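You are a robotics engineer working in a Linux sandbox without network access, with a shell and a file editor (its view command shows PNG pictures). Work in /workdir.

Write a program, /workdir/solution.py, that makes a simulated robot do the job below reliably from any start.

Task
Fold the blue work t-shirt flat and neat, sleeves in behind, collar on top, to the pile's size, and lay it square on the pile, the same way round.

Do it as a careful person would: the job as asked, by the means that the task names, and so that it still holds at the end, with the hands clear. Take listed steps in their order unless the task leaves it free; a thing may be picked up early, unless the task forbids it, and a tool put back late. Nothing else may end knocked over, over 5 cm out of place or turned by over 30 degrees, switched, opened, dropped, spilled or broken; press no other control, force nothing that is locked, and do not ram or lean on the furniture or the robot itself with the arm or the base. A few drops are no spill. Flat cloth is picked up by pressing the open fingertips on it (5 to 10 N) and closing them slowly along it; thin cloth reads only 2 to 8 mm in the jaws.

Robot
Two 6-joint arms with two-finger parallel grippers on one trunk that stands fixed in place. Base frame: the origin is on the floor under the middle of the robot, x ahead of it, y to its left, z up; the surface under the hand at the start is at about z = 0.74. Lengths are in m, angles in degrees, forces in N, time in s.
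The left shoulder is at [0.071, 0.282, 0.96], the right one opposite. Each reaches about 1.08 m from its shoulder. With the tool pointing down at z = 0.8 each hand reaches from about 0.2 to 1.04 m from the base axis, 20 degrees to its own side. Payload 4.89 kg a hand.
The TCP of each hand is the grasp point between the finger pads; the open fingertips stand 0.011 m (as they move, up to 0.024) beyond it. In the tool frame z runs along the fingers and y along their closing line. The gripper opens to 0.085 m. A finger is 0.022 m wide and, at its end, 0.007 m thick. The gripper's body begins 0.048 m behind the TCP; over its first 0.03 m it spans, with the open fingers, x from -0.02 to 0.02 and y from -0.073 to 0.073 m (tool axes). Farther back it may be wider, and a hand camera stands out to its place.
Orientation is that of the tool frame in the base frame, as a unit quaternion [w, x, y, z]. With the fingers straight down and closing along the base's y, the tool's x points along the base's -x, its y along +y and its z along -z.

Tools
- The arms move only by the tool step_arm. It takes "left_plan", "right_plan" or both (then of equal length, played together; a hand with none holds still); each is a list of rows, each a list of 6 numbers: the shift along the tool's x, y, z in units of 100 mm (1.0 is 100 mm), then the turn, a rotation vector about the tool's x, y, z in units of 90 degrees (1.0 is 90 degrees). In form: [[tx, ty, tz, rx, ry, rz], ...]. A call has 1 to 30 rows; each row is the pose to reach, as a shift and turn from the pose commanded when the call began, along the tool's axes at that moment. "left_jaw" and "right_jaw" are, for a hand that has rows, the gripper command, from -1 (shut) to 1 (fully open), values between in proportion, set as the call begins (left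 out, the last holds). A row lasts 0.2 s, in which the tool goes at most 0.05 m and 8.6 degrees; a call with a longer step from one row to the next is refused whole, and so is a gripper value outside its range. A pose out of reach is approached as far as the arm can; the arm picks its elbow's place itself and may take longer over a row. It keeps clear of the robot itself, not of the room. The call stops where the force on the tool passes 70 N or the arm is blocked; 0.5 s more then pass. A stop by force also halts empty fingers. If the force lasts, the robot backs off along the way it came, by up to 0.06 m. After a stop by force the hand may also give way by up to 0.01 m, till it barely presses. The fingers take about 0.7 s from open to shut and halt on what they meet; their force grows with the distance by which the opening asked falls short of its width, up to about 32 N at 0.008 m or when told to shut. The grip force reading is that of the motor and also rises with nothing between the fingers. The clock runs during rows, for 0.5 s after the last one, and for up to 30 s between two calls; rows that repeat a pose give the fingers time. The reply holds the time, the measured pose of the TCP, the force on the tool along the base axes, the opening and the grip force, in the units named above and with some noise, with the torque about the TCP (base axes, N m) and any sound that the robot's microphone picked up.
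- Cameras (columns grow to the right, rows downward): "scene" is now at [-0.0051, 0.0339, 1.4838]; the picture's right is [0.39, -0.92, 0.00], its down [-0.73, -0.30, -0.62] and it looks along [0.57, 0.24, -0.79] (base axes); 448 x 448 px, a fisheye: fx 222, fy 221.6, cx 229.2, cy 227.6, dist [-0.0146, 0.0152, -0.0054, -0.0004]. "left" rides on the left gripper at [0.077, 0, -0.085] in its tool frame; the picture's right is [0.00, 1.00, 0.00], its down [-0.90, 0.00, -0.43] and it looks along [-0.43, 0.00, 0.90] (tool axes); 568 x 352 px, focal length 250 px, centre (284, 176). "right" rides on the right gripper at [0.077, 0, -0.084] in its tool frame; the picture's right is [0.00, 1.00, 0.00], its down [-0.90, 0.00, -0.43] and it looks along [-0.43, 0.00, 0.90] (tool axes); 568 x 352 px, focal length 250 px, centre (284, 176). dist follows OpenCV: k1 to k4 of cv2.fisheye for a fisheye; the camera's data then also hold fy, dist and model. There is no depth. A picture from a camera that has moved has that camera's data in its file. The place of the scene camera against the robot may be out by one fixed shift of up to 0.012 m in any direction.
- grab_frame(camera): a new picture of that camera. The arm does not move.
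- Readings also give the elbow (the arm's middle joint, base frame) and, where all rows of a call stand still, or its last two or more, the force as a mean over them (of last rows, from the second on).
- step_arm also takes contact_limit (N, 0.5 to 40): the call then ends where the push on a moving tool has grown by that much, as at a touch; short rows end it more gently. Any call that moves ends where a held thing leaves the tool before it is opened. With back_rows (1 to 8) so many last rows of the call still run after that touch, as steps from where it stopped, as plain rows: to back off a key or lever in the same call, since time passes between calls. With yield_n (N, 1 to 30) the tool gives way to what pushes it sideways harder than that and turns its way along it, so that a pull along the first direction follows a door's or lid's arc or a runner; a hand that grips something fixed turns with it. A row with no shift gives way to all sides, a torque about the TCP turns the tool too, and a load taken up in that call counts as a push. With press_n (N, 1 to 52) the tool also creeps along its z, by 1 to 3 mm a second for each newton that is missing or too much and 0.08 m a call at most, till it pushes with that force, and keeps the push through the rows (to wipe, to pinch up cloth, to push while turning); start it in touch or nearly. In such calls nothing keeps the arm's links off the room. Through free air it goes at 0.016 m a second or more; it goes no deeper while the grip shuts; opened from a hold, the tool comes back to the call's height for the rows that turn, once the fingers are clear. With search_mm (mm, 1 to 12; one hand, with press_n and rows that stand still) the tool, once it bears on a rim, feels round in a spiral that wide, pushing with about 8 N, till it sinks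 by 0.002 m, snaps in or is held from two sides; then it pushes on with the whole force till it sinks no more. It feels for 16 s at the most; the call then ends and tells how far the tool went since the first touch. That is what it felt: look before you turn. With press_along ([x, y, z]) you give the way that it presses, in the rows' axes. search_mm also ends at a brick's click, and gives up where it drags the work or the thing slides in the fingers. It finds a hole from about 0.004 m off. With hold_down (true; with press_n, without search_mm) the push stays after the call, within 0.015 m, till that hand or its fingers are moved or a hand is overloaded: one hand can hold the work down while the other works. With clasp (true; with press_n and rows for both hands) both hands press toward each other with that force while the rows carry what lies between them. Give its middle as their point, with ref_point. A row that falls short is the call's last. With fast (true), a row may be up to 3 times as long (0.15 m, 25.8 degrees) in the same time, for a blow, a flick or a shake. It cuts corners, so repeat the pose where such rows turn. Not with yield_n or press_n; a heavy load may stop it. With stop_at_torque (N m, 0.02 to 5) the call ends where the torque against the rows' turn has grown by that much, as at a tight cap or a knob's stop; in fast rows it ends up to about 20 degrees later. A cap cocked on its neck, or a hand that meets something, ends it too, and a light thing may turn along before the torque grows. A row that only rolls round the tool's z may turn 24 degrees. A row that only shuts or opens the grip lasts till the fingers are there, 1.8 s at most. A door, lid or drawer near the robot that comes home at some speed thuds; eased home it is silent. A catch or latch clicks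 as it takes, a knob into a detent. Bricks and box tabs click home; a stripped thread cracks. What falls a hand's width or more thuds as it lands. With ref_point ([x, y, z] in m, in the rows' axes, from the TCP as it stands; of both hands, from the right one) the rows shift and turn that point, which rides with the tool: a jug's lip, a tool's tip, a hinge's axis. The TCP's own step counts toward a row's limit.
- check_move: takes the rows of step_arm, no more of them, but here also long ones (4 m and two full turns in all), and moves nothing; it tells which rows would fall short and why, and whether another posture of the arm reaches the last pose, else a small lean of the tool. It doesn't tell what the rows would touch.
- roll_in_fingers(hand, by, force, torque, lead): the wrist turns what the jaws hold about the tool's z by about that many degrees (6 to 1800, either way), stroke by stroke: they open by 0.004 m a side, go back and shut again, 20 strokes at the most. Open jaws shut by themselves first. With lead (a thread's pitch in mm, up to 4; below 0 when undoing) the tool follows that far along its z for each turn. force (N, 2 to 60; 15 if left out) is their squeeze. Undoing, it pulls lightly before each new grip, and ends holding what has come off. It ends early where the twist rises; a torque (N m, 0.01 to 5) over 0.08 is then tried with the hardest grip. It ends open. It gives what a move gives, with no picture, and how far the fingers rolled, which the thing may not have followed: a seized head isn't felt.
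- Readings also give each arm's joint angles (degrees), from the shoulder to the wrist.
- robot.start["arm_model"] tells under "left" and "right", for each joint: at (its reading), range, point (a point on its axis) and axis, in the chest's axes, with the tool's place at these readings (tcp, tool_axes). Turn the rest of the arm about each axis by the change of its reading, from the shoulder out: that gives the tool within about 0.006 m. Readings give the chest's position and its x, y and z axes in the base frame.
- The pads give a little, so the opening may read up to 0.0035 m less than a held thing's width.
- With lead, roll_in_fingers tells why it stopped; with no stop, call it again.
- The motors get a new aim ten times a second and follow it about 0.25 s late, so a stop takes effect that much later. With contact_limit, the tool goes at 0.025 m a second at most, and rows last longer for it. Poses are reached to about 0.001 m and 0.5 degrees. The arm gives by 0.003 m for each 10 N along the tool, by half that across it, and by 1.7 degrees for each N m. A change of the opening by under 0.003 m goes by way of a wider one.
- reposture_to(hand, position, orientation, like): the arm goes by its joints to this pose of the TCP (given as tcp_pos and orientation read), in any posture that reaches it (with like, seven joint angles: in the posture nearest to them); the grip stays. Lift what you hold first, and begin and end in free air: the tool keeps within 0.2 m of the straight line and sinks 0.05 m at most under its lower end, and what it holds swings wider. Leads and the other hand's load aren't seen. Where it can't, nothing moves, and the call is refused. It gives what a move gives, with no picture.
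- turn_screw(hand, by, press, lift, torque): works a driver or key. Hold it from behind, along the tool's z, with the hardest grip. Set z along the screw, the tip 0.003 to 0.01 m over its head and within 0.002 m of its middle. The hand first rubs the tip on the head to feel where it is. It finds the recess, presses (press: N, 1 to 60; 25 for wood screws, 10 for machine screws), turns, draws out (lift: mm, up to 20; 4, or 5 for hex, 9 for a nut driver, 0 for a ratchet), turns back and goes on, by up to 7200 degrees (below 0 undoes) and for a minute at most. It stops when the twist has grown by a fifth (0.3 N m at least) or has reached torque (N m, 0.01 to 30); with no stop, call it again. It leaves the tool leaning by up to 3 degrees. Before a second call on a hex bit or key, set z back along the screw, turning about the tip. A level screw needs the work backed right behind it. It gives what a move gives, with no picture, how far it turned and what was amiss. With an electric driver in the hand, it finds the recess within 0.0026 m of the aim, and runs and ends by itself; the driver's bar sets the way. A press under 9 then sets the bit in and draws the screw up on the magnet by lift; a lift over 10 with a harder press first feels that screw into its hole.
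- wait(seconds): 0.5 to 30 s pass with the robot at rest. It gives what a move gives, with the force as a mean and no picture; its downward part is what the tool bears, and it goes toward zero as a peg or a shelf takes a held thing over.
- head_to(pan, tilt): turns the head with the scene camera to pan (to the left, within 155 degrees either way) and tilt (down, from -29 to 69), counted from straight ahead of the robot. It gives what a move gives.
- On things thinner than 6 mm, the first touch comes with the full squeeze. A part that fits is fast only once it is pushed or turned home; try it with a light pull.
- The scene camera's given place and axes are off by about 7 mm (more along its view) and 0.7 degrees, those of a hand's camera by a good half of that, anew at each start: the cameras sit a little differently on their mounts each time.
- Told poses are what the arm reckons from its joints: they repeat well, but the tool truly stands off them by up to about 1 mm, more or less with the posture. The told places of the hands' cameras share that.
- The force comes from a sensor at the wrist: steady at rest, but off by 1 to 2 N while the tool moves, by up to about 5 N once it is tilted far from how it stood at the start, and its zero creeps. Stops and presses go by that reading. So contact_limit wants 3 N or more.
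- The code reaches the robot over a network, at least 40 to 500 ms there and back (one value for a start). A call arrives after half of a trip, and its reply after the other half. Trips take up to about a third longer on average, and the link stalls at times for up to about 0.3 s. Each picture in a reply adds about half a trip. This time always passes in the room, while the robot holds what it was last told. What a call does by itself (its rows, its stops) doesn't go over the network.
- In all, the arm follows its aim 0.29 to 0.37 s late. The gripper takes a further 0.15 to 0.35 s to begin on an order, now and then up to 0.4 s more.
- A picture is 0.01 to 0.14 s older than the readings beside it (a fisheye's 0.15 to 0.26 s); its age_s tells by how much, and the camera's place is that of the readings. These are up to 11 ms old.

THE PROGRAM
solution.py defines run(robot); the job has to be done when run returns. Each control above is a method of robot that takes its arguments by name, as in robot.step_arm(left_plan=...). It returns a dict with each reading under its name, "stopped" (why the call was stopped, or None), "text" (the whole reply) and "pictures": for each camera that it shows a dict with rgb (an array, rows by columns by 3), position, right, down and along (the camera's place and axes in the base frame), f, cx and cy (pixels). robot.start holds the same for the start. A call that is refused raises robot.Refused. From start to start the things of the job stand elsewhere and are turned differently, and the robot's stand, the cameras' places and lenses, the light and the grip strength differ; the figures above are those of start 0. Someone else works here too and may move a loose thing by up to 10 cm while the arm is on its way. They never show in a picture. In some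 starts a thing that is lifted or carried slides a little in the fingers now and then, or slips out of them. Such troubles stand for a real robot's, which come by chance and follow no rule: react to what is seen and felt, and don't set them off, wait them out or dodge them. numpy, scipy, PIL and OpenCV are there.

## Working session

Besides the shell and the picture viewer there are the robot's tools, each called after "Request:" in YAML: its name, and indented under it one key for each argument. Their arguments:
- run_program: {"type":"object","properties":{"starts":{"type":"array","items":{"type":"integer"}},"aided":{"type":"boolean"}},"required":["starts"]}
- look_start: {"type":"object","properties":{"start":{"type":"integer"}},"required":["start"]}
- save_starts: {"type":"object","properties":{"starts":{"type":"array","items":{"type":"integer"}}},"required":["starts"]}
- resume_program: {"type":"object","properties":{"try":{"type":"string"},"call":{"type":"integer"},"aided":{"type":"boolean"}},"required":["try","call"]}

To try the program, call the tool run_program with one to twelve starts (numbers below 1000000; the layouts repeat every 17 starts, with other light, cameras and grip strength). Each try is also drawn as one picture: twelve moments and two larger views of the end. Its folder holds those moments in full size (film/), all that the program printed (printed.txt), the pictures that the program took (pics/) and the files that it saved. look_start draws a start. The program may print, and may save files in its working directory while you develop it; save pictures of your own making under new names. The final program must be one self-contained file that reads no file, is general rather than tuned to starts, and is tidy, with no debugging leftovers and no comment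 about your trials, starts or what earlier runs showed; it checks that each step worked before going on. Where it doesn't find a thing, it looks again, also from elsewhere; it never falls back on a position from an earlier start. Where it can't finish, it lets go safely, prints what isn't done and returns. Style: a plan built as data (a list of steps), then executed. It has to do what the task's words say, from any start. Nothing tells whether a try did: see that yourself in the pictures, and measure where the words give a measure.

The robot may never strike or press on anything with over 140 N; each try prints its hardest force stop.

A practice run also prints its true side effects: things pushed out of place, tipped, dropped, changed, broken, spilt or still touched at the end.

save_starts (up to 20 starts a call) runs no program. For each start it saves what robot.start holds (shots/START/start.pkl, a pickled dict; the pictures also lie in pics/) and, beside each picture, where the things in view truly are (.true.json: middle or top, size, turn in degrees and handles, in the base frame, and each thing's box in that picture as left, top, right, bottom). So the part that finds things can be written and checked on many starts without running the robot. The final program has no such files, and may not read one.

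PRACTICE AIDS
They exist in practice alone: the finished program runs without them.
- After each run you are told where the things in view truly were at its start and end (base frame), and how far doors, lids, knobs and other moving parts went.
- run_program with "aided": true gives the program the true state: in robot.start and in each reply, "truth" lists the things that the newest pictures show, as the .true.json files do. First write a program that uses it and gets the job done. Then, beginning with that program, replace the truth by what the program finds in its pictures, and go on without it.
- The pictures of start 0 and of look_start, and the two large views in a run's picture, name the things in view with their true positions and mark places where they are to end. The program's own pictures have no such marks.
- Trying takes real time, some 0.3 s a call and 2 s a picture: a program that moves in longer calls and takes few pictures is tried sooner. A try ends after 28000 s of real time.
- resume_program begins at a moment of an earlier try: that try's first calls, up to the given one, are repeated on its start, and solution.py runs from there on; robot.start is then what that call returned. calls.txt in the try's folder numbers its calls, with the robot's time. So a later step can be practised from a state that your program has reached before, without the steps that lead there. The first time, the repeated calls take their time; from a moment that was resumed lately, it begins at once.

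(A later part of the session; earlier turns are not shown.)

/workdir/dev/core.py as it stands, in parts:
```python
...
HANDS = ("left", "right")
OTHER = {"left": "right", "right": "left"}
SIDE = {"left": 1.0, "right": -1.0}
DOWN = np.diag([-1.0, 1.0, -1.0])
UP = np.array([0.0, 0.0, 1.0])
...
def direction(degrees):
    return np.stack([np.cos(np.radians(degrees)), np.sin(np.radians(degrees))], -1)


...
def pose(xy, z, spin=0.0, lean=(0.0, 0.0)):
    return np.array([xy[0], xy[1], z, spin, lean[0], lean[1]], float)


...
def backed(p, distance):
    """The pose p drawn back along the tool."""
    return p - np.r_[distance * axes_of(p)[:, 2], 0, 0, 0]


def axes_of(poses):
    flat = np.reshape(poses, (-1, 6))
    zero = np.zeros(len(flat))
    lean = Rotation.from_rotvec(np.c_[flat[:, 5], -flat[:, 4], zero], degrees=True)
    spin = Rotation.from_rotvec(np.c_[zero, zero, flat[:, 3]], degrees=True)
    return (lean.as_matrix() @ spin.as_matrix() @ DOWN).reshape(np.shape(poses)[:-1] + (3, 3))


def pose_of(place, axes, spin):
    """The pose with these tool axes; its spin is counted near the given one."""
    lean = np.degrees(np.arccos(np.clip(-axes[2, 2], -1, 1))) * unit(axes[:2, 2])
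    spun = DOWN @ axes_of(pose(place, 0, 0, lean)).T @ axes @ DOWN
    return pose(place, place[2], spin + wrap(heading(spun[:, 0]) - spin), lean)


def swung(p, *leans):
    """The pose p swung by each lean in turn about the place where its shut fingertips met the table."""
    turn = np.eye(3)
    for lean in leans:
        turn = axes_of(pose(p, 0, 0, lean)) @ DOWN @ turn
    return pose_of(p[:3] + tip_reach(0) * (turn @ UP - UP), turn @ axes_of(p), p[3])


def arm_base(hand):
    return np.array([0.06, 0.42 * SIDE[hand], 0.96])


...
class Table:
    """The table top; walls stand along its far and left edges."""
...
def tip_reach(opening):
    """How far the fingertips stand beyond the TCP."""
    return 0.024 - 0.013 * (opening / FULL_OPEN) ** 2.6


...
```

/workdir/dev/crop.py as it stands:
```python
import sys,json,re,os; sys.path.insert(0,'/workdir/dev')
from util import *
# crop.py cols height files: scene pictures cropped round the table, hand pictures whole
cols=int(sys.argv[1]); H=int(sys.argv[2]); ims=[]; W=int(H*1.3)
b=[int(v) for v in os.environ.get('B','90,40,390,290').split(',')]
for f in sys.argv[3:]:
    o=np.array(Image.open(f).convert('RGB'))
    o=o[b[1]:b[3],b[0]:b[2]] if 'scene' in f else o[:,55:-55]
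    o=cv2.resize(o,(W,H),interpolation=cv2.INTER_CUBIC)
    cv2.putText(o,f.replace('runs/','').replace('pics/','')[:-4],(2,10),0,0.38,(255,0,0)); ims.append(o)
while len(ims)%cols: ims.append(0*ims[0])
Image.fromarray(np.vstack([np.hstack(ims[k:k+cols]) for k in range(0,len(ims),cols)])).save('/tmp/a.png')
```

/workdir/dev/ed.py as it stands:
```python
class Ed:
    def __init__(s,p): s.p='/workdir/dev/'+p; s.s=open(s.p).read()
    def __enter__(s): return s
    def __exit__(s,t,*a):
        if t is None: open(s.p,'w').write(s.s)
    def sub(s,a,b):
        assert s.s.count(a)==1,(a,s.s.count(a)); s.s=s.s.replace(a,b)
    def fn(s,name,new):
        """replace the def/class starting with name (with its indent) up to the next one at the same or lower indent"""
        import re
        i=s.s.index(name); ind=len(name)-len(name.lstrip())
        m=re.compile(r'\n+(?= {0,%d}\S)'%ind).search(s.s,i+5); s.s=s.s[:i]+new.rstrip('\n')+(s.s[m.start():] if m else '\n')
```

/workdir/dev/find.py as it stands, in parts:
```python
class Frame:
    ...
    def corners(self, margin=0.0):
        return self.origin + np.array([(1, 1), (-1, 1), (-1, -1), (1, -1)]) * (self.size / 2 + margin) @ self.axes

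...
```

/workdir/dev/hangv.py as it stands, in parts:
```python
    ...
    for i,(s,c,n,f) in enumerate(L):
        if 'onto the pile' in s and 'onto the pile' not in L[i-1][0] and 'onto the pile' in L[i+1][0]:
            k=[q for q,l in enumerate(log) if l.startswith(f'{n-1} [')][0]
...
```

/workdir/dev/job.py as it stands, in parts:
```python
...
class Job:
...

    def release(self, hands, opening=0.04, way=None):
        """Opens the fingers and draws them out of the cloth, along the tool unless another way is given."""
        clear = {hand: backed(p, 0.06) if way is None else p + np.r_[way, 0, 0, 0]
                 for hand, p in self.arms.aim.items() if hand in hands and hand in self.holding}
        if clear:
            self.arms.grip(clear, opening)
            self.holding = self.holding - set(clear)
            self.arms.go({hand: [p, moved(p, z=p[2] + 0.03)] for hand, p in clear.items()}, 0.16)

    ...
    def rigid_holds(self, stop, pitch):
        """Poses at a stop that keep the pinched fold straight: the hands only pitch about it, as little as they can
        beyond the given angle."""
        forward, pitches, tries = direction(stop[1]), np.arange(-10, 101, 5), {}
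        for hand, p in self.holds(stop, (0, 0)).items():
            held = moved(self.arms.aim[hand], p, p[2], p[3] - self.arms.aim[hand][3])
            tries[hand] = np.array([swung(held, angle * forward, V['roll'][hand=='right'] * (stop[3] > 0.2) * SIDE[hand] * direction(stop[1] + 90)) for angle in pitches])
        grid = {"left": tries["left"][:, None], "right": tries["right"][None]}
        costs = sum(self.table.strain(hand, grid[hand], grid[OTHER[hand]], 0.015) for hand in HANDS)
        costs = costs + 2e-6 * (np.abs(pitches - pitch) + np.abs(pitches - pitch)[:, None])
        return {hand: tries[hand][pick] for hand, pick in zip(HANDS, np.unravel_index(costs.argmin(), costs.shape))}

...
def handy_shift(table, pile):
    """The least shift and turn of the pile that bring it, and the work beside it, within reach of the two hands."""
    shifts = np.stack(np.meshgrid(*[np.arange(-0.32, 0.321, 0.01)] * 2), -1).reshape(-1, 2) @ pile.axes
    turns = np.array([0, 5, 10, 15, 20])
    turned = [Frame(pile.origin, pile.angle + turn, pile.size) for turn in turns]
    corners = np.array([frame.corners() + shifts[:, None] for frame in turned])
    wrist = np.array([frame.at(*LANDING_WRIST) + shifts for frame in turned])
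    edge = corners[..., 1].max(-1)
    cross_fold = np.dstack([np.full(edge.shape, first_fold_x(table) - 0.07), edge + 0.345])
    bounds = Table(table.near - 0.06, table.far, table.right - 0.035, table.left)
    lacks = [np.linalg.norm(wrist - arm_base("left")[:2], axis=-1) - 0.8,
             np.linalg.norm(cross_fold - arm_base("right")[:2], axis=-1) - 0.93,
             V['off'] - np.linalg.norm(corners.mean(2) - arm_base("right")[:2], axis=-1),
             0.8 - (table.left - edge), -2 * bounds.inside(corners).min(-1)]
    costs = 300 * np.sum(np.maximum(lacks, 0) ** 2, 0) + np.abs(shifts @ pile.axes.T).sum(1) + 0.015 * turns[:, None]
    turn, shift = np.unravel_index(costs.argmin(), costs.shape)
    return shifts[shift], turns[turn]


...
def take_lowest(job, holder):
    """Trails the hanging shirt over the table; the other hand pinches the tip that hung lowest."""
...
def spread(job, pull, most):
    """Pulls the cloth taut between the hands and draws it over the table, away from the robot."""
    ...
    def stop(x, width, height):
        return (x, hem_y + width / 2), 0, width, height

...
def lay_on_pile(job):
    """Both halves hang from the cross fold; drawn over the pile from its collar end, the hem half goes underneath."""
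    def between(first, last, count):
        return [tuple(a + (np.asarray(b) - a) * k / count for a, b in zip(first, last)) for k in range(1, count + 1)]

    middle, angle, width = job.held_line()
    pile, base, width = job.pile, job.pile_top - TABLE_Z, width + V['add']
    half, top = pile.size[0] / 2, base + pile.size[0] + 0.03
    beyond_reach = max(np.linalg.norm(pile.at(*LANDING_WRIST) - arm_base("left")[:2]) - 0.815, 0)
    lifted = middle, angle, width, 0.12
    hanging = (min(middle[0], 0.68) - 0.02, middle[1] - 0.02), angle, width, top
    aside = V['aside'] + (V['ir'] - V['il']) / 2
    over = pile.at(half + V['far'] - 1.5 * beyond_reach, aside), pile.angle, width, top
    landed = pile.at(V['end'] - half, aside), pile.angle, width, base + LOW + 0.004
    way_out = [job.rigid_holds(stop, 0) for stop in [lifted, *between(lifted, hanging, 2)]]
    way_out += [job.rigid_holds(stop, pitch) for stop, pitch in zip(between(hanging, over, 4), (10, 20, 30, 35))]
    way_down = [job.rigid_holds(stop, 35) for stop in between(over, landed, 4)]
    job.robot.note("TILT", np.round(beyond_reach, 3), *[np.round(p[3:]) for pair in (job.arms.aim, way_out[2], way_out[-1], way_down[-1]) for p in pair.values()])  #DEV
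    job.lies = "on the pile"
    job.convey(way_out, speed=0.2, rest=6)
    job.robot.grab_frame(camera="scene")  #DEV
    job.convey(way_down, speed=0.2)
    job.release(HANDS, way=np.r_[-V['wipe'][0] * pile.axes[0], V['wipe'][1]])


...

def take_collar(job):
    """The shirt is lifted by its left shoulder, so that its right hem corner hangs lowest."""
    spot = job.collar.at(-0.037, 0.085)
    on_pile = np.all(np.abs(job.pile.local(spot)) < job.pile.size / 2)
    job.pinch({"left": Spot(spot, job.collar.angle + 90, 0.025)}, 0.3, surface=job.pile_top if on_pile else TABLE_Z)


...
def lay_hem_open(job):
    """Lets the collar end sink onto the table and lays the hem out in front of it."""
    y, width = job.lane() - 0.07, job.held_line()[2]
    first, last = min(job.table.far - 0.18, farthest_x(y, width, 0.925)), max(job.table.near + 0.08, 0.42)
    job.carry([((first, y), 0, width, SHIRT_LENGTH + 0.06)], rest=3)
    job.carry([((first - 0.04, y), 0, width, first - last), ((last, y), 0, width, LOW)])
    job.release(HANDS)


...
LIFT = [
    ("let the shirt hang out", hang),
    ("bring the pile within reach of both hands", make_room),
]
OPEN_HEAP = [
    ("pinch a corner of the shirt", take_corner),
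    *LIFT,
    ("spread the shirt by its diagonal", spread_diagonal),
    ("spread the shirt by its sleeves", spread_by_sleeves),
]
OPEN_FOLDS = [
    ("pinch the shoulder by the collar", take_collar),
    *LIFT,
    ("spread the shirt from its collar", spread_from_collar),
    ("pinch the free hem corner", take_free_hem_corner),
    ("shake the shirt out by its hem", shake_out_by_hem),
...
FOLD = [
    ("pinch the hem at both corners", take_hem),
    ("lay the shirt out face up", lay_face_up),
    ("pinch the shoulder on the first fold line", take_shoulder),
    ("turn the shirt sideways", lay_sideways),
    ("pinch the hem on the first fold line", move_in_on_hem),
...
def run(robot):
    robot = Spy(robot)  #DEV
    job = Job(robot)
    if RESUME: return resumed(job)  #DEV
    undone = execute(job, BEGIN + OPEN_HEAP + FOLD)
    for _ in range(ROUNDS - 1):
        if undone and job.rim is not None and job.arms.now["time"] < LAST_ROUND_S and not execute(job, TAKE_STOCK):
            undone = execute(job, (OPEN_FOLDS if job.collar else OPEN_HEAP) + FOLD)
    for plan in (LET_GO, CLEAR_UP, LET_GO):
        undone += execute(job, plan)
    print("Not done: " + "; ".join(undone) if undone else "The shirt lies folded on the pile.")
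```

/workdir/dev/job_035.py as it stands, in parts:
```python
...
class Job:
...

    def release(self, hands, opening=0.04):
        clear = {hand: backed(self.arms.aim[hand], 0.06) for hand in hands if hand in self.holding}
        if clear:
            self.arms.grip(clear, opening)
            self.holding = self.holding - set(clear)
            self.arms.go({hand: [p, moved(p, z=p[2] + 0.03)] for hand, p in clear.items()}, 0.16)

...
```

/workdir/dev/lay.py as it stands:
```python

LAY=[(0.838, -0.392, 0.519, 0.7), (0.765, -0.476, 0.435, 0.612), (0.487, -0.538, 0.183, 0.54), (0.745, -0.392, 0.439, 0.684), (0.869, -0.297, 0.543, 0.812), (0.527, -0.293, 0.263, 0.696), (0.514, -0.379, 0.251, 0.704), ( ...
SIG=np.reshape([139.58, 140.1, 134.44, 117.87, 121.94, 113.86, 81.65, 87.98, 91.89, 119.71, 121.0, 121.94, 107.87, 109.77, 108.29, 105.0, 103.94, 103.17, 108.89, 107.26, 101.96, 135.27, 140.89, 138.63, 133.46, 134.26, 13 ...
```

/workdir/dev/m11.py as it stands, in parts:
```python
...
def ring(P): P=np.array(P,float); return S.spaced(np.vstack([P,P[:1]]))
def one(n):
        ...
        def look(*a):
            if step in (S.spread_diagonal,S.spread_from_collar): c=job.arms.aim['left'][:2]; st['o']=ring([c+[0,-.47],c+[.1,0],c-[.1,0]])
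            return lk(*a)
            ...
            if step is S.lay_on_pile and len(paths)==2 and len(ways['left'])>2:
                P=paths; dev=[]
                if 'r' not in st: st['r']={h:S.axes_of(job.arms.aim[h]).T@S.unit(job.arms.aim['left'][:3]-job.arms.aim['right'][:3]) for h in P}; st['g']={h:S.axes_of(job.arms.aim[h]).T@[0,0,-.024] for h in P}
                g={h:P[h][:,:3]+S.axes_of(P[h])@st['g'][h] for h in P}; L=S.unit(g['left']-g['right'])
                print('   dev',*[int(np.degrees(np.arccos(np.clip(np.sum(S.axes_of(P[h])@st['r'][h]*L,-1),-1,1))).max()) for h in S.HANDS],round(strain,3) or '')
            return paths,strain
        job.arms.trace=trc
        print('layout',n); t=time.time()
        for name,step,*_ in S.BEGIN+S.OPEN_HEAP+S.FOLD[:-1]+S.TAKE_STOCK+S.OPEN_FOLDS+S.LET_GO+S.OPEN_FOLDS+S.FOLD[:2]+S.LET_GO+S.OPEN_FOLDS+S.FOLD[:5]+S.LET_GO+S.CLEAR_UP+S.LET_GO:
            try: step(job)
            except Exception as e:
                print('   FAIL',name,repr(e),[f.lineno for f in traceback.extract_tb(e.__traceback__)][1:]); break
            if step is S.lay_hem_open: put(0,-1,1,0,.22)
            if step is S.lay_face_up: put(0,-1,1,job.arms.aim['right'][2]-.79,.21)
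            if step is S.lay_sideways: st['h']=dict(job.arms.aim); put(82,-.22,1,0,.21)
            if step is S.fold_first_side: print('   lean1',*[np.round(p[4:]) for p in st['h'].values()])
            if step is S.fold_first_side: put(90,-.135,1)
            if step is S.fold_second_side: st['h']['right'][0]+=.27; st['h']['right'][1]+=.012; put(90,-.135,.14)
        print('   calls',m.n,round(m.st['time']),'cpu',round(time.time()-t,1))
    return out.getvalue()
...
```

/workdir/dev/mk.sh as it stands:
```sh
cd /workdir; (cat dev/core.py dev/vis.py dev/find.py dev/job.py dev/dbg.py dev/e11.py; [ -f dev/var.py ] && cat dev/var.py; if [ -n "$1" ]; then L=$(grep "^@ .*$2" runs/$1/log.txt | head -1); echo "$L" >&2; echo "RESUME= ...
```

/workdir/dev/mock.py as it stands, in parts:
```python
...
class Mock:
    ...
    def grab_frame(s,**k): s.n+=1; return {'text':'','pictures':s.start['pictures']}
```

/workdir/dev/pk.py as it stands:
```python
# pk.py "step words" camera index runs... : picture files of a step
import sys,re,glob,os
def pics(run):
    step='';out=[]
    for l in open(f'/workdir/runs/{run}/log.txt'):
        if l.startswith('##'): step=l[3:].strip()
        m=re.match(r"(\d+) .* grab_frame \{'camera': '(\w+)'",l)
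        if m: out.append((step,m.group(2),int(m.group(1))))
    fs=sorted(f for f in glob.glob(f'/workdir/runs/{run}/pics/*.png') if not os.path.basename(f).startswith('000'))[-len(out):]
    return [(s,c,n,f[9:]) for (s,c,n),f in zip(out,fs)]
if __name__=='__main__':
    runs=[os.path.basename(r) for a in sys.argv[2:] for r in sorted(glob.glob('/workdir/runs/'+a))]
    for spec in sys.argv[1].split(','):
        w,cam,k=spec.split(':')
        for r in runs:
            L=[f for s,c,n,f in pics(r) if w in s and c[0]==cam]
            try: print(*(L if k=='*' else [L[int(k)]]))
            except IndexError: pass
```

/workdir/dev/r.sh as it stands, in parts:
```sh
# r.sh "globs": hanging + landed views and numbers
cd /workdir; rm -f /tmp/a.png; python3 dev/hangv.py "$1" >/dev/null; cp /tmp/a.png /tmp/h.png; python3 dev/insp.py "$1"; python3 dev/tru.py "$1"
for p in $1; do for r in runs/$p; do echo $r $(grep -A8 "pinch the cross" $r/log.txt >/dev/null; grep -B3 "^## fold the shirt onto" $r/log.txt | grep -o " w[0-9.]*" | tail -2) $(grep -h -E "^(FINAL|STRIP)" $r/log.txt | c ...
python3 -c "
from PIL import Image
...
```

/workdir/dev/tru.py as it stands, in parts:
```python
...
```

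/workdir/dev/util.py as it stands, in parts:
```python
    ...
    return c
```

Request:
resume_program:
  try: "032_start88"
  call: 143
  aided: true

```text
start 88: the program ran to its end; ended at 280 s after 22 calls; force stops 0; side effects: tee pile was pushed out of place; picture: runs/036_start88/film.png
truly, at the start (base frame, m): blue work t-shirt middle [0.706, -0.01, 0.781], its own corners (two of the hem, then the upper outer ends) [[0.566, 0.014, 0.742], [0.704, 0.008, 0.741], [0.632, -0.098, 0.743], [0.627, 0.059, 0.741]], the middle of its top edge [0.846, 0.001, 0.749], 13% lying open; folded work t-shirt middle [0.745, -0.392, 0.769], turned -100.0 degrees; folded work t-shirt middle [0.748, -0.4, 0.749], turned -103.0 degrees
truly, at the end (base frame, m): blue work t-shirt middle [0.574, -0.353, 0.793], its own corners (two of the hem, then the upper outer ends) [[0.746, -0.261, 0.781], [0.708, -0.43, 0.781], [0.659, -0.34, 0.791], [0.671, -0.356, 0.802]], the middle of its top edge [0.752, -0.387, 0.781], 29% lying open; folded work t-shirt middle [0.594, -0.363, 0.769], turned -100.0 degrees; folded work t-shirt middle [0.597, -0.371, 0.749], turned -103.0 degrees
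Could not check the folded shirt: it is creased
['check the folded shirt']
```

```bash
cd /workdir; sed -i "s/ and 'onto the pile' in L\[i+1\]\[0\]//" dev/hangv.py; sh dev/r.sh "033_* 036_*"; cp /tmp/a.png /tmp/b.png; pk(){ python3 dev/pk.py "$@"; }; B=190,10,400,230 python3 dev/crop.py 4 440 $(pk "check the folded:r:0" "033_* 036_* 035_start241 035_start235")
```

```text
033_start88/ [-0.176 -0.138] [0.191 0.163] [0.367 0.301] print [ 0.008 -0.003] [0.02  0.138] -3 crease 140 8.6
036_start88/ [-0.182 -0.139] [0.182 0.164] [0.363 0.303] print [ 0.006 -0.01 ] [0.021 0.136] -3 crease 361 10.3
88 top 0.049 open 0.29 neck [175.  10.] corners [[143, 145], [-170, 121], [-158, -130], [165, -137]] own [[138, 128], [151, -51], [77, 9], [65, 3]]
88 top 0.043 open 0.29 neck [165.  -1.] corners [[124, 162], [-166, 129], [-168, -131], [158, -147]] own [[137, 122], [129, -51], [65, 29], [80, 16]]
runs/033_start88 w0.0068 w0.0068 STRIP 0.2625664185891605 0.2888564577121 FINAL 0.85 1.1 0.25 0.66
runs/036_start88 w0.0065 w0.0065 STRIP 0.26254489248630897 0.289775025741 FINAL 0.9 1.07 0.21 0.11 1.58Traceback (most recent call last):
  File "/workdir/dev/crop.py", line 12, in <module>
    Image.fromarray(np.vstack([np.hstack(ims[k:k+cols]) for k in range(0,len(ims),cols)])).save('/tmp/a.png')
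                    ~~~~~~~~~^^^^^^^^^^^^^^^^^^^^^^^^^^^^^^^^^^^^^^^^^^^^^^^^^^^^^^^^^^^^
    return _nx.concatenate(arrs, 0, dtype=dtype, casting=casting)
           ~~~~~~~~~~~~~~~^^^^^^^^^^^^^^^^^^^^^^^^^^^^^^^^^^^^^^^
ValueError: need at least one array to concatenate
```

View /tmp/a.png

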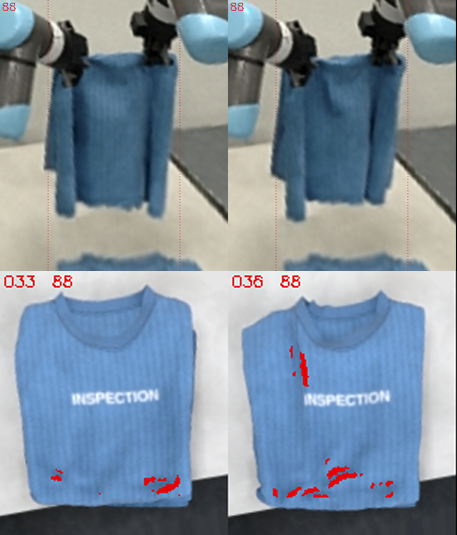

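```bash
cd /workdir; pk(){ python3 dev/pk.py "$@"; }; rm -f /tmp/a.png; B=190,10,400,230 python3 dev/crop.py 4 440 $(pk "check the folded:r:0" 036_start88 035_start241 035_start235 035_start239); for r in runs/035_*; do echo ${r#*start} $(grep -h TILT $r/log.txt | head -1| sed 's/  */ /g; s/\.//g' | cut -d'[' -f8-) $(grep -h "^@.*onto the pile" $r/log.txt | head -1 | cut -d'[' -f3 | cut -c1-24); done
```

```text
234 -91 36 -31] [100 34 6] 0.7483, -0.2865, 9.8161,
235 -105 28 -39] [86 15 -1] 0.5753, -0.4182, -3.8725
236 -76 29 -27] [110 19 7] 0.5517, -0.3399, 20.4098
237 -98 33 -35] [91 35 -8] 0.7525, -0.2289, 3.8456,
238 -84 40 -27] [104 36 -0] 0.7156, -0.332, 16.6959,
239 -104 29 -38] [87 25 -1] 0.6072, -0.3893, -2.4913
240 -96 33 -34] [95 25 2] 0.5829, -0.4206, 5.6653,
241 -113 23 -42] [79 20 -4] 0.5967, -0.3594, -10.751
242 -83 40 -26] [105 36 1] 0.7217, -0.333, 18.4223,
245 -93 35 -32] [95 36 -5] 0.7166, -0.3056, 8.8848,
246 -98 32 -35] [ 99 51 -10] 0.6976, -0.3095, 3.0491,
250 -100 31 -36] [91 35 1] 0.6665, -0.3585, 1.5846,
```

View /tmp/a.png

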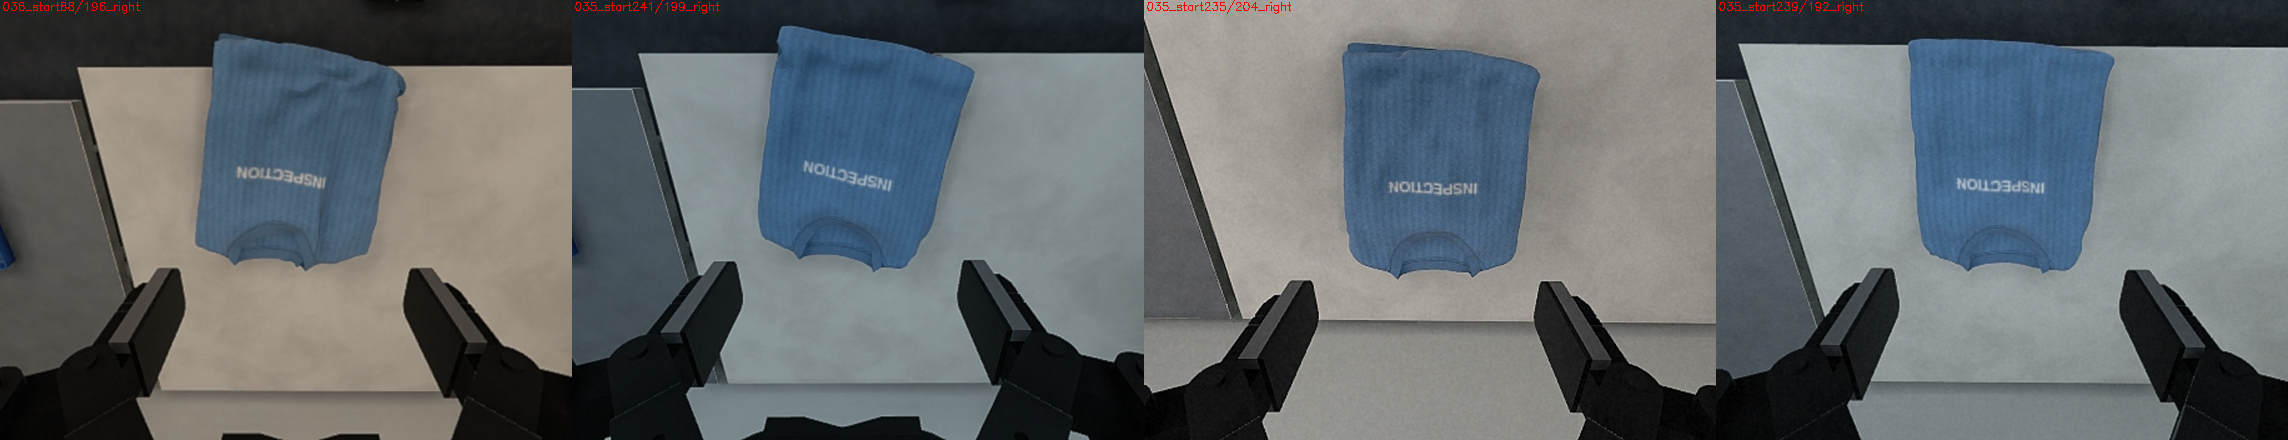

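```bash
cd /workdir/dev; python3 - <<'E'
from ed import Ed
with Ed('job.py') as e:
    e.sub('''    def release(self, hands, opening=0.04, way=None):
        """Opens the fingers and draws them out of the cloth, along the tool unless another way is given."""
        clear = {hand: backed(p, 0.06) if way is None else p + np.r_[way, 0, 0, 0]
                 for hand, p in self.arms.aim.items() if hand in hands and hand in self.holding}
''','''    def release(self, hands, opening=0.04):
        """Those of the hands that hold cloth open and draw back from it."""
        clear = {hand: backed(self.arms.aim[hand], 0.06) for hand in hands if hand in self.holding}
''')
    e.sub("job.release(HANDS, way=np.r_[-V['wipe'][0] * pile.axes[0], V['wipe'][1]])","job.release(HANDS)")
    e.sub("speed=0.2, rest=6)\n    job.robot.grab_frame(camera=\"scene\")  #DEV\n","speed=0.2, rest=5)\n")
    e.sub("             V['off'] - np.linalg.norm(corners.mean(2) - arm_base(\"right\")[:2], axis=-1),\n             0.8 - (table.left - edge),","             0.53 - elbow_room, 0.35 * (0.58 - elbow_room), 0.8 - (table.left - edge),")
    e.sub("    bounds = Table(","    elbow_room = np.linalg.norm(corners.mean(2) - arm_base(\"right\")[:2], axis=-1)\n    bounds = Table(")
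    e.sub(", V['roll'][hand=='right'] * (stop[3] > 0.2) * SIDE[hand] * direction(stop[1] + 90))",")")
    e.sub('''def take_collar(job):''','''def hand_over(job):
    """Whatever point the left hand holds, the one that hangs lowest is a true corner."""
    take_lowest(job, "left")
    spread(job, 2.0, 0.7)
    job.release(["left"], 0.05)


def take_collar(job):''')
    e.sub('''OPEN_HEAP = [
    ("pinch a corner of the shirt", take_corner),
    *LIFT,
    ("spread the shirt by its diagonal", spread_diagonal),
    ("spread the shirt by its sleeves", spread_by_sleeves),
]''','''PICK_UP = [("pinch a corner of the shirt", take_corner), *LIFT]
SPREAD = [
    ("spread the shirt by its diagonal", spread_diagonal),
    ("spread the shirt by its sleeves", spread_by_sleeves),
]
OPEN_HEAP = PICK_UP + SPREAD
OPEN_TANGLE = [*PICK_UP, ("hand the shirt over by its lowest tip", hand_over), *SPREAD]''')
    e.sub("(OPEN_FOLDS if job.collar else OPEN_HEAP)","(OPEN_FOLDS if job.collar else OPEN_TANGLE)")
with Ed('core.py') as e:
    e.fn("def swung",'''def swung(p, lean):
    """The pose p swung by this lean about the place where its shut fingertips met the table."""
    turn = axes_of(pose(p, 0, 0, lean)) @ DOWN
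    return pose_of(p[:3] + tip_reach(0) * (turn @ UP - UP), turn @ axes_of(p), p[3])
''')
E
cd ..; grep -n "#DEV" dev/job.py | grep grab
cat > dev/var.py <<'E'
V=dict(pull=1.5,il=0.063,ir=0.068,add=0.005,end=0.032,taper=[-.002,-.011],lean1=30,far=.04,over=.225,mid=(.17,.12),aside=.005,long=.008,hem=.021)
VARS={k:dict(force=('check the folded','tol')) for k in (15,14,8,10)}
VARS.update({5:dict(force=('pinch the cross','raise')),6:dict(force=('fold the second side','right')),9:dict(force=('onto the pile','right')),11:dict(force=('out face up','left'))})
ROUNDS=3
LAST_ROUND_S=500
E
python3 - <<'E'
s=open('/workdir/dev/m11.py').read()
s=s.replace("S.FOLD[:5]+S.LET_GO+","S.FOLD[:5]+S.LET_GO+S.OPEN_TANGLE[:-1]+S.LET_GO+")
s=s.replace("if step in (S.spread_diagonal,S.spread_from_collar): c=job.arms.aim['left'][:2]; st['o']=ring([c+[0,-.47],c+[.1,0],c-[.1,0]])","if step in (S.spread_diagonal,S.spread_from_collar,S.hand_over): h=S.OTHER[a[0]]; c=job.arms.aim[h][:2]; st['o']=ring(c+S.SIDE[h]*np.array([[0,-.47],[.1,0],[-.1,0]]))")
s=s.replace("            if step is S.lay_face_up:","            if step is S.put_down and job.lies=='in a heap': c=min(st['h'].values(),key=lambda p:p[2])[:2]; st['o']=ring([c,c+[.1,.4],c+[-.1,.4]])\n            if step is S.lay_face_up:")
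open('/workdir/dev/m11.py','w').write(s)
E
sh dev/mk.sh;  python3 dev/m11.py > /tmp/m.txt; grep -v -E "lean1|calls|dev|push" /tmp/m.txt | sed 's/TILT \([0-9.]*\) .*\(\[.*\] \[.*\]\)$/\1 \2/' | tr '\n' ' ' | sed 's/layout/\nL/g; s/  */ /g'
```

```text
350:    job.robot.grab_frame(camera="scene")  #DEV
469:    job.robot.grab_frame(camera="scene")  #DEV
515:    job.robot.grab_frame(camera="scene")  #DEV
518:    job.robot.grab_frame(camera="scene")  #DEV
568:    job.robot.grab_frame(camera="scene")  #DEV
640:    job.robot.grab_frame(camera="scene")  #DEV
645:    job.robot.grab_frame(camera="scene")  #DEV
710:            job.robot.grab_frame(camera="scene")  #DEV
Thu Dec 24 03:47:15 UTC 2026

L 0 slide [-0.14 0.05] 0 0 [-84. 40. -27.] [104. 36. -0.] 
L 1 slide [-0.13 0.13] 0 0 [-102. 30. -38.] [89. 30. -1.] 
L 2 slide [0.11 0.12] 0 0 [-95. 34. -34.] [96. 25. 3.] 
L 3 slide [-0.12 0.07] 0 0 [-111. 23. -42.] [80. 30. -5.] 
L 4 slide [-0.15 -0.04] 0 0 [-73. 15. -32.] [-54. 39. 3.] 
L 5 slide [0.08 0.02] 0 0 [-88. 38. -29.] [100. 31. -4.] 
L 6 slide [0.1 0.07] 0 0 [-115. 20. -43.] [76. 29. -7.] 
L 7 slide [-0.16 0.1 ] 0 0 [-92. 36. -32.] [96. 36. -5.] 
L 8 slide [-0.15 -0.27] 10 0.003 [-113. -3. -15.] [ 86. 34. -19.] 
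L 9 slide [-0.09 -0.01] 0 0 [-85. 39. -27.] [103. 36. -1.] 
L 10 slide [ 0.12 -0. ] 0 0 [-103. 29. -38.] [88. 25. -1.] 
L 11 0 [-100. 31. -36.] [91. 25. 0.] 
L 12 slide [-0.07 0.02] 0 0 [-98. 32. -35.] [93. 30. 2.] 
L 13 slide [-0.04 0.05] 0 0 [-91. 36. -31.] [98. 42. -1.] 
L 14 slide [0.09 0.16] 10 0 [-107. 26. -40.] [84. 20. -2.] 
L 15 slide [0.1 0.04] 0 0 [-81. 41. -24.] [110. 33. 12.] 
L 16 slide [-0.12 -0.13] 0 0 [-96. 33. -34.] [92. 35. -8.] 
```

```bash
cd /workdir; sed -i '350d;469d;515d;518d;640d' dev/job.py; grep -n "#DEV" dev/job.py | cut -c1-90; python3 - <<'E'
import glob,re,numpy as np
for r in sorted(glob.glob('runs/03[0125]_*')):
    n=int(r.split('start')[1]); L=open(r+'/log.txt').read().split('\n')
    if n%17 in (0,4,7,8,16,9):
      for k,l in enumerate(L):
        if l.startswith('## fold the shirt onto'):
            p=eval(re.search(r' r:(\[[^\]]*\])',L[k-1]).group(1)); print(r[5:],n%17,p,round(np.hypot(p[0]-.06,p[1]+.42),3),L[k+2][:45])
E
```

```text
82:        self.robot.note("PILE", self.pile.origin, self.pile.angle, misfit)  #DEV
236:    job.robot.note("TOP", job.pile_top)  #DEV
524:    job.robot.note("STRIP", widths.min(), widths.max())  #DEV
550:    job.robot.note("TILT", np.round(beyond_reach, 3), *[np.round(p[3:]) for pair in (j
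563:    job.robot.note("FINAL", *[round(float(v), 2) for v in found.values()])  #DEV
564:    job.robot.grab_frame(camera="scene")  #DEV
640:    job.robot.grab_frame(camera="scene")  #DEV
700:            mark(job, name)  #DEV
705:            job.robot.grab_frame(camera="scene")  #DEV
720:    robot = Spy(robot)  #DEV
722:    if RESUME: return resumed(job)  #DEV
030_start204 0 [0.749, 0.208, 0.789] 0.932 TILT 0 [-1. 35. -1.] [179.  10.  -0.] [-1. 35
030_start208 4 [0.733, 0.194, 0.791] 0.911 TILT 0 [ 0. 35.  0.] [180.  -0.  -0.] [ 0. 35
030_start212 8 [0.78, 0.21, 0.79] 0.957 TILT 0.01 [-11.  39.  -8.] [179.  20.  -0.] [
031_start221 0 [0.738, 0.198, 0.791] 0.917 TILT 0 [ 0. 35.  0.] [180.  10.   0.] [ 0. 55
031_start225 4 [0.718, 0.209, 0.787] 0.91 TILT 0 [-2. 35. -1.] [178.  -0.   0.] [-2. 55
031_start229 8 [0.792, 0.192, 0.789] 0.954 TILT 0 [-11.  39.  -8.] [179.  20.  -0.] [-12
032_start92 7 [0.747, 0.184, 0.789] 0.915 TILT 0 [ 0. 35.  0.] [180.   8.   7.] [ 0. 46
032_start92 7 [0.748, 0.212, 0.791] 0.934 TILT 0 [ 0. 35.  0.] [180.  10.   0.] [ 0. 46
032_start94 9 [0.695, 0.248, 0.79] 0.922 TILT 0.001 [-1. 35. -1.] [179.  10.  -0.] [-1
035_start237 16 [0.693, 0.255, 0.789] 0.925 TILT 0 [-1. 35. -1.] [179.  10.  -0.] [-1. 35
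035_start238 0 [0.751, 0.184, 0.79] 0.918 TILT 0 [-0. 35. -0.] [180.  10.  -0.] [-0. 35
035_start242 4 [0.752, 0.19, 0.791] 0.922 TILT 0 [-1. 35. -1.] [179.  10.  -0.] [-1. 35
035_start245 7 [0.743, 0.192, 0.79] 0.917 TILT 0 [-0. 35. -0.] [180.  10.  -0.] [-0. 35
035_start246 8 [0.8, 0.178, 0.79] 0.951 TILT 0 [ 0. 35.  0.] [190.  11.  16.] [ 0. 35
```

```bash
cd /workdir; cat dev/var.py; wc -l dev/*.py; cat dev/mk.sh
```

```text
V=dict(pull=1.5,il=0.063,ir=0.068,add=0.005,end=0.032,taper=[-.002,-.011],lean1=30,far=.04,over=.225,mid=(.17,.12),aside=.005,long=.008,hem=.021)
VARS={k:dict(force=('check the folded','tol')) for k in (15,14,8,10)}
VARS.update({5:dict(force=('pinch the cross','raise')),6:dict(force=('fold the second side','right')),9:dict(force=('onto the pile','right')),11:dict(force=('out face up','left'))})
ROUNDS=3
LAST_ROUND_S=500
     6 dev/after.py
    69 dev/base.py
   304 dev/core.py
   276 dev/core_023.py
   294 dev/core_029.py
   306 dev/core_031.py
    12 dev/crop.py
    22 dev/dbg.py
    20 dev/e1.py
   122 dev/e10.py
    21 dev/e11.py
    19 dev/e2.py
    34 dev/e3.py
    30 dev/e4.py
    41 dev/e5.py
    33 dev/e6.py
    19 dev/e7.py
    19 dev/e8.py
    13 dev/e9.py
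    12 dev/ed.py
    17 dev/fin.py
   187 dev/find.py
   143 dev/find_029.py
   162 dev/find_031.py
   171 dev/find_035.py
    20 dev/hangv.py
     9 dev/hangz.py
    18 dev/insp.py
   729 dev/job.py
   470 dev/job_023.py
   589 dev/job_026.py
   592 dev/job_029.py
   614 dev/job_030.py
   639 dev/job_031.py
   696 dev/job_032.py
   711 dev/job_035.py
   413 dev/job_old.py
     3 dev/lay.py
    25 dev/m10.py
    83 dev/m11.py
    28 dev/mock.py
    15 dev/mont.py
    14 dev/neck.py
    33 dev/off.py
    18 dev/pk.py
    28 dev/pre.py
    14 dev/strip.py
    11 dev/ten.py
    18 dev/top.py
    11 dev/tru.py
    21 dev/util.py
     5 dev/var.py
    18 dev/var_old.py
   108 dev/vis.py
   114 dev/xp.py
  8419 total
cd /workdir; (cat dev/core.py dev/vis.py dev/find.py dev/job.py dev/dbg.py dev/e11.py; [ -f dev/var.py ] && cat dev/var.py; if [ -n "$1" ]; then L=$(grep "^@ .*$2" runs/$1/log.txt | head -1); echo "$L" >&2; echo "RESUME=$(echo "$L" | cut -d" " -f3-)"; else echo RESUME=None; fi) > solution.py; python3 -c "import solution"; date
```

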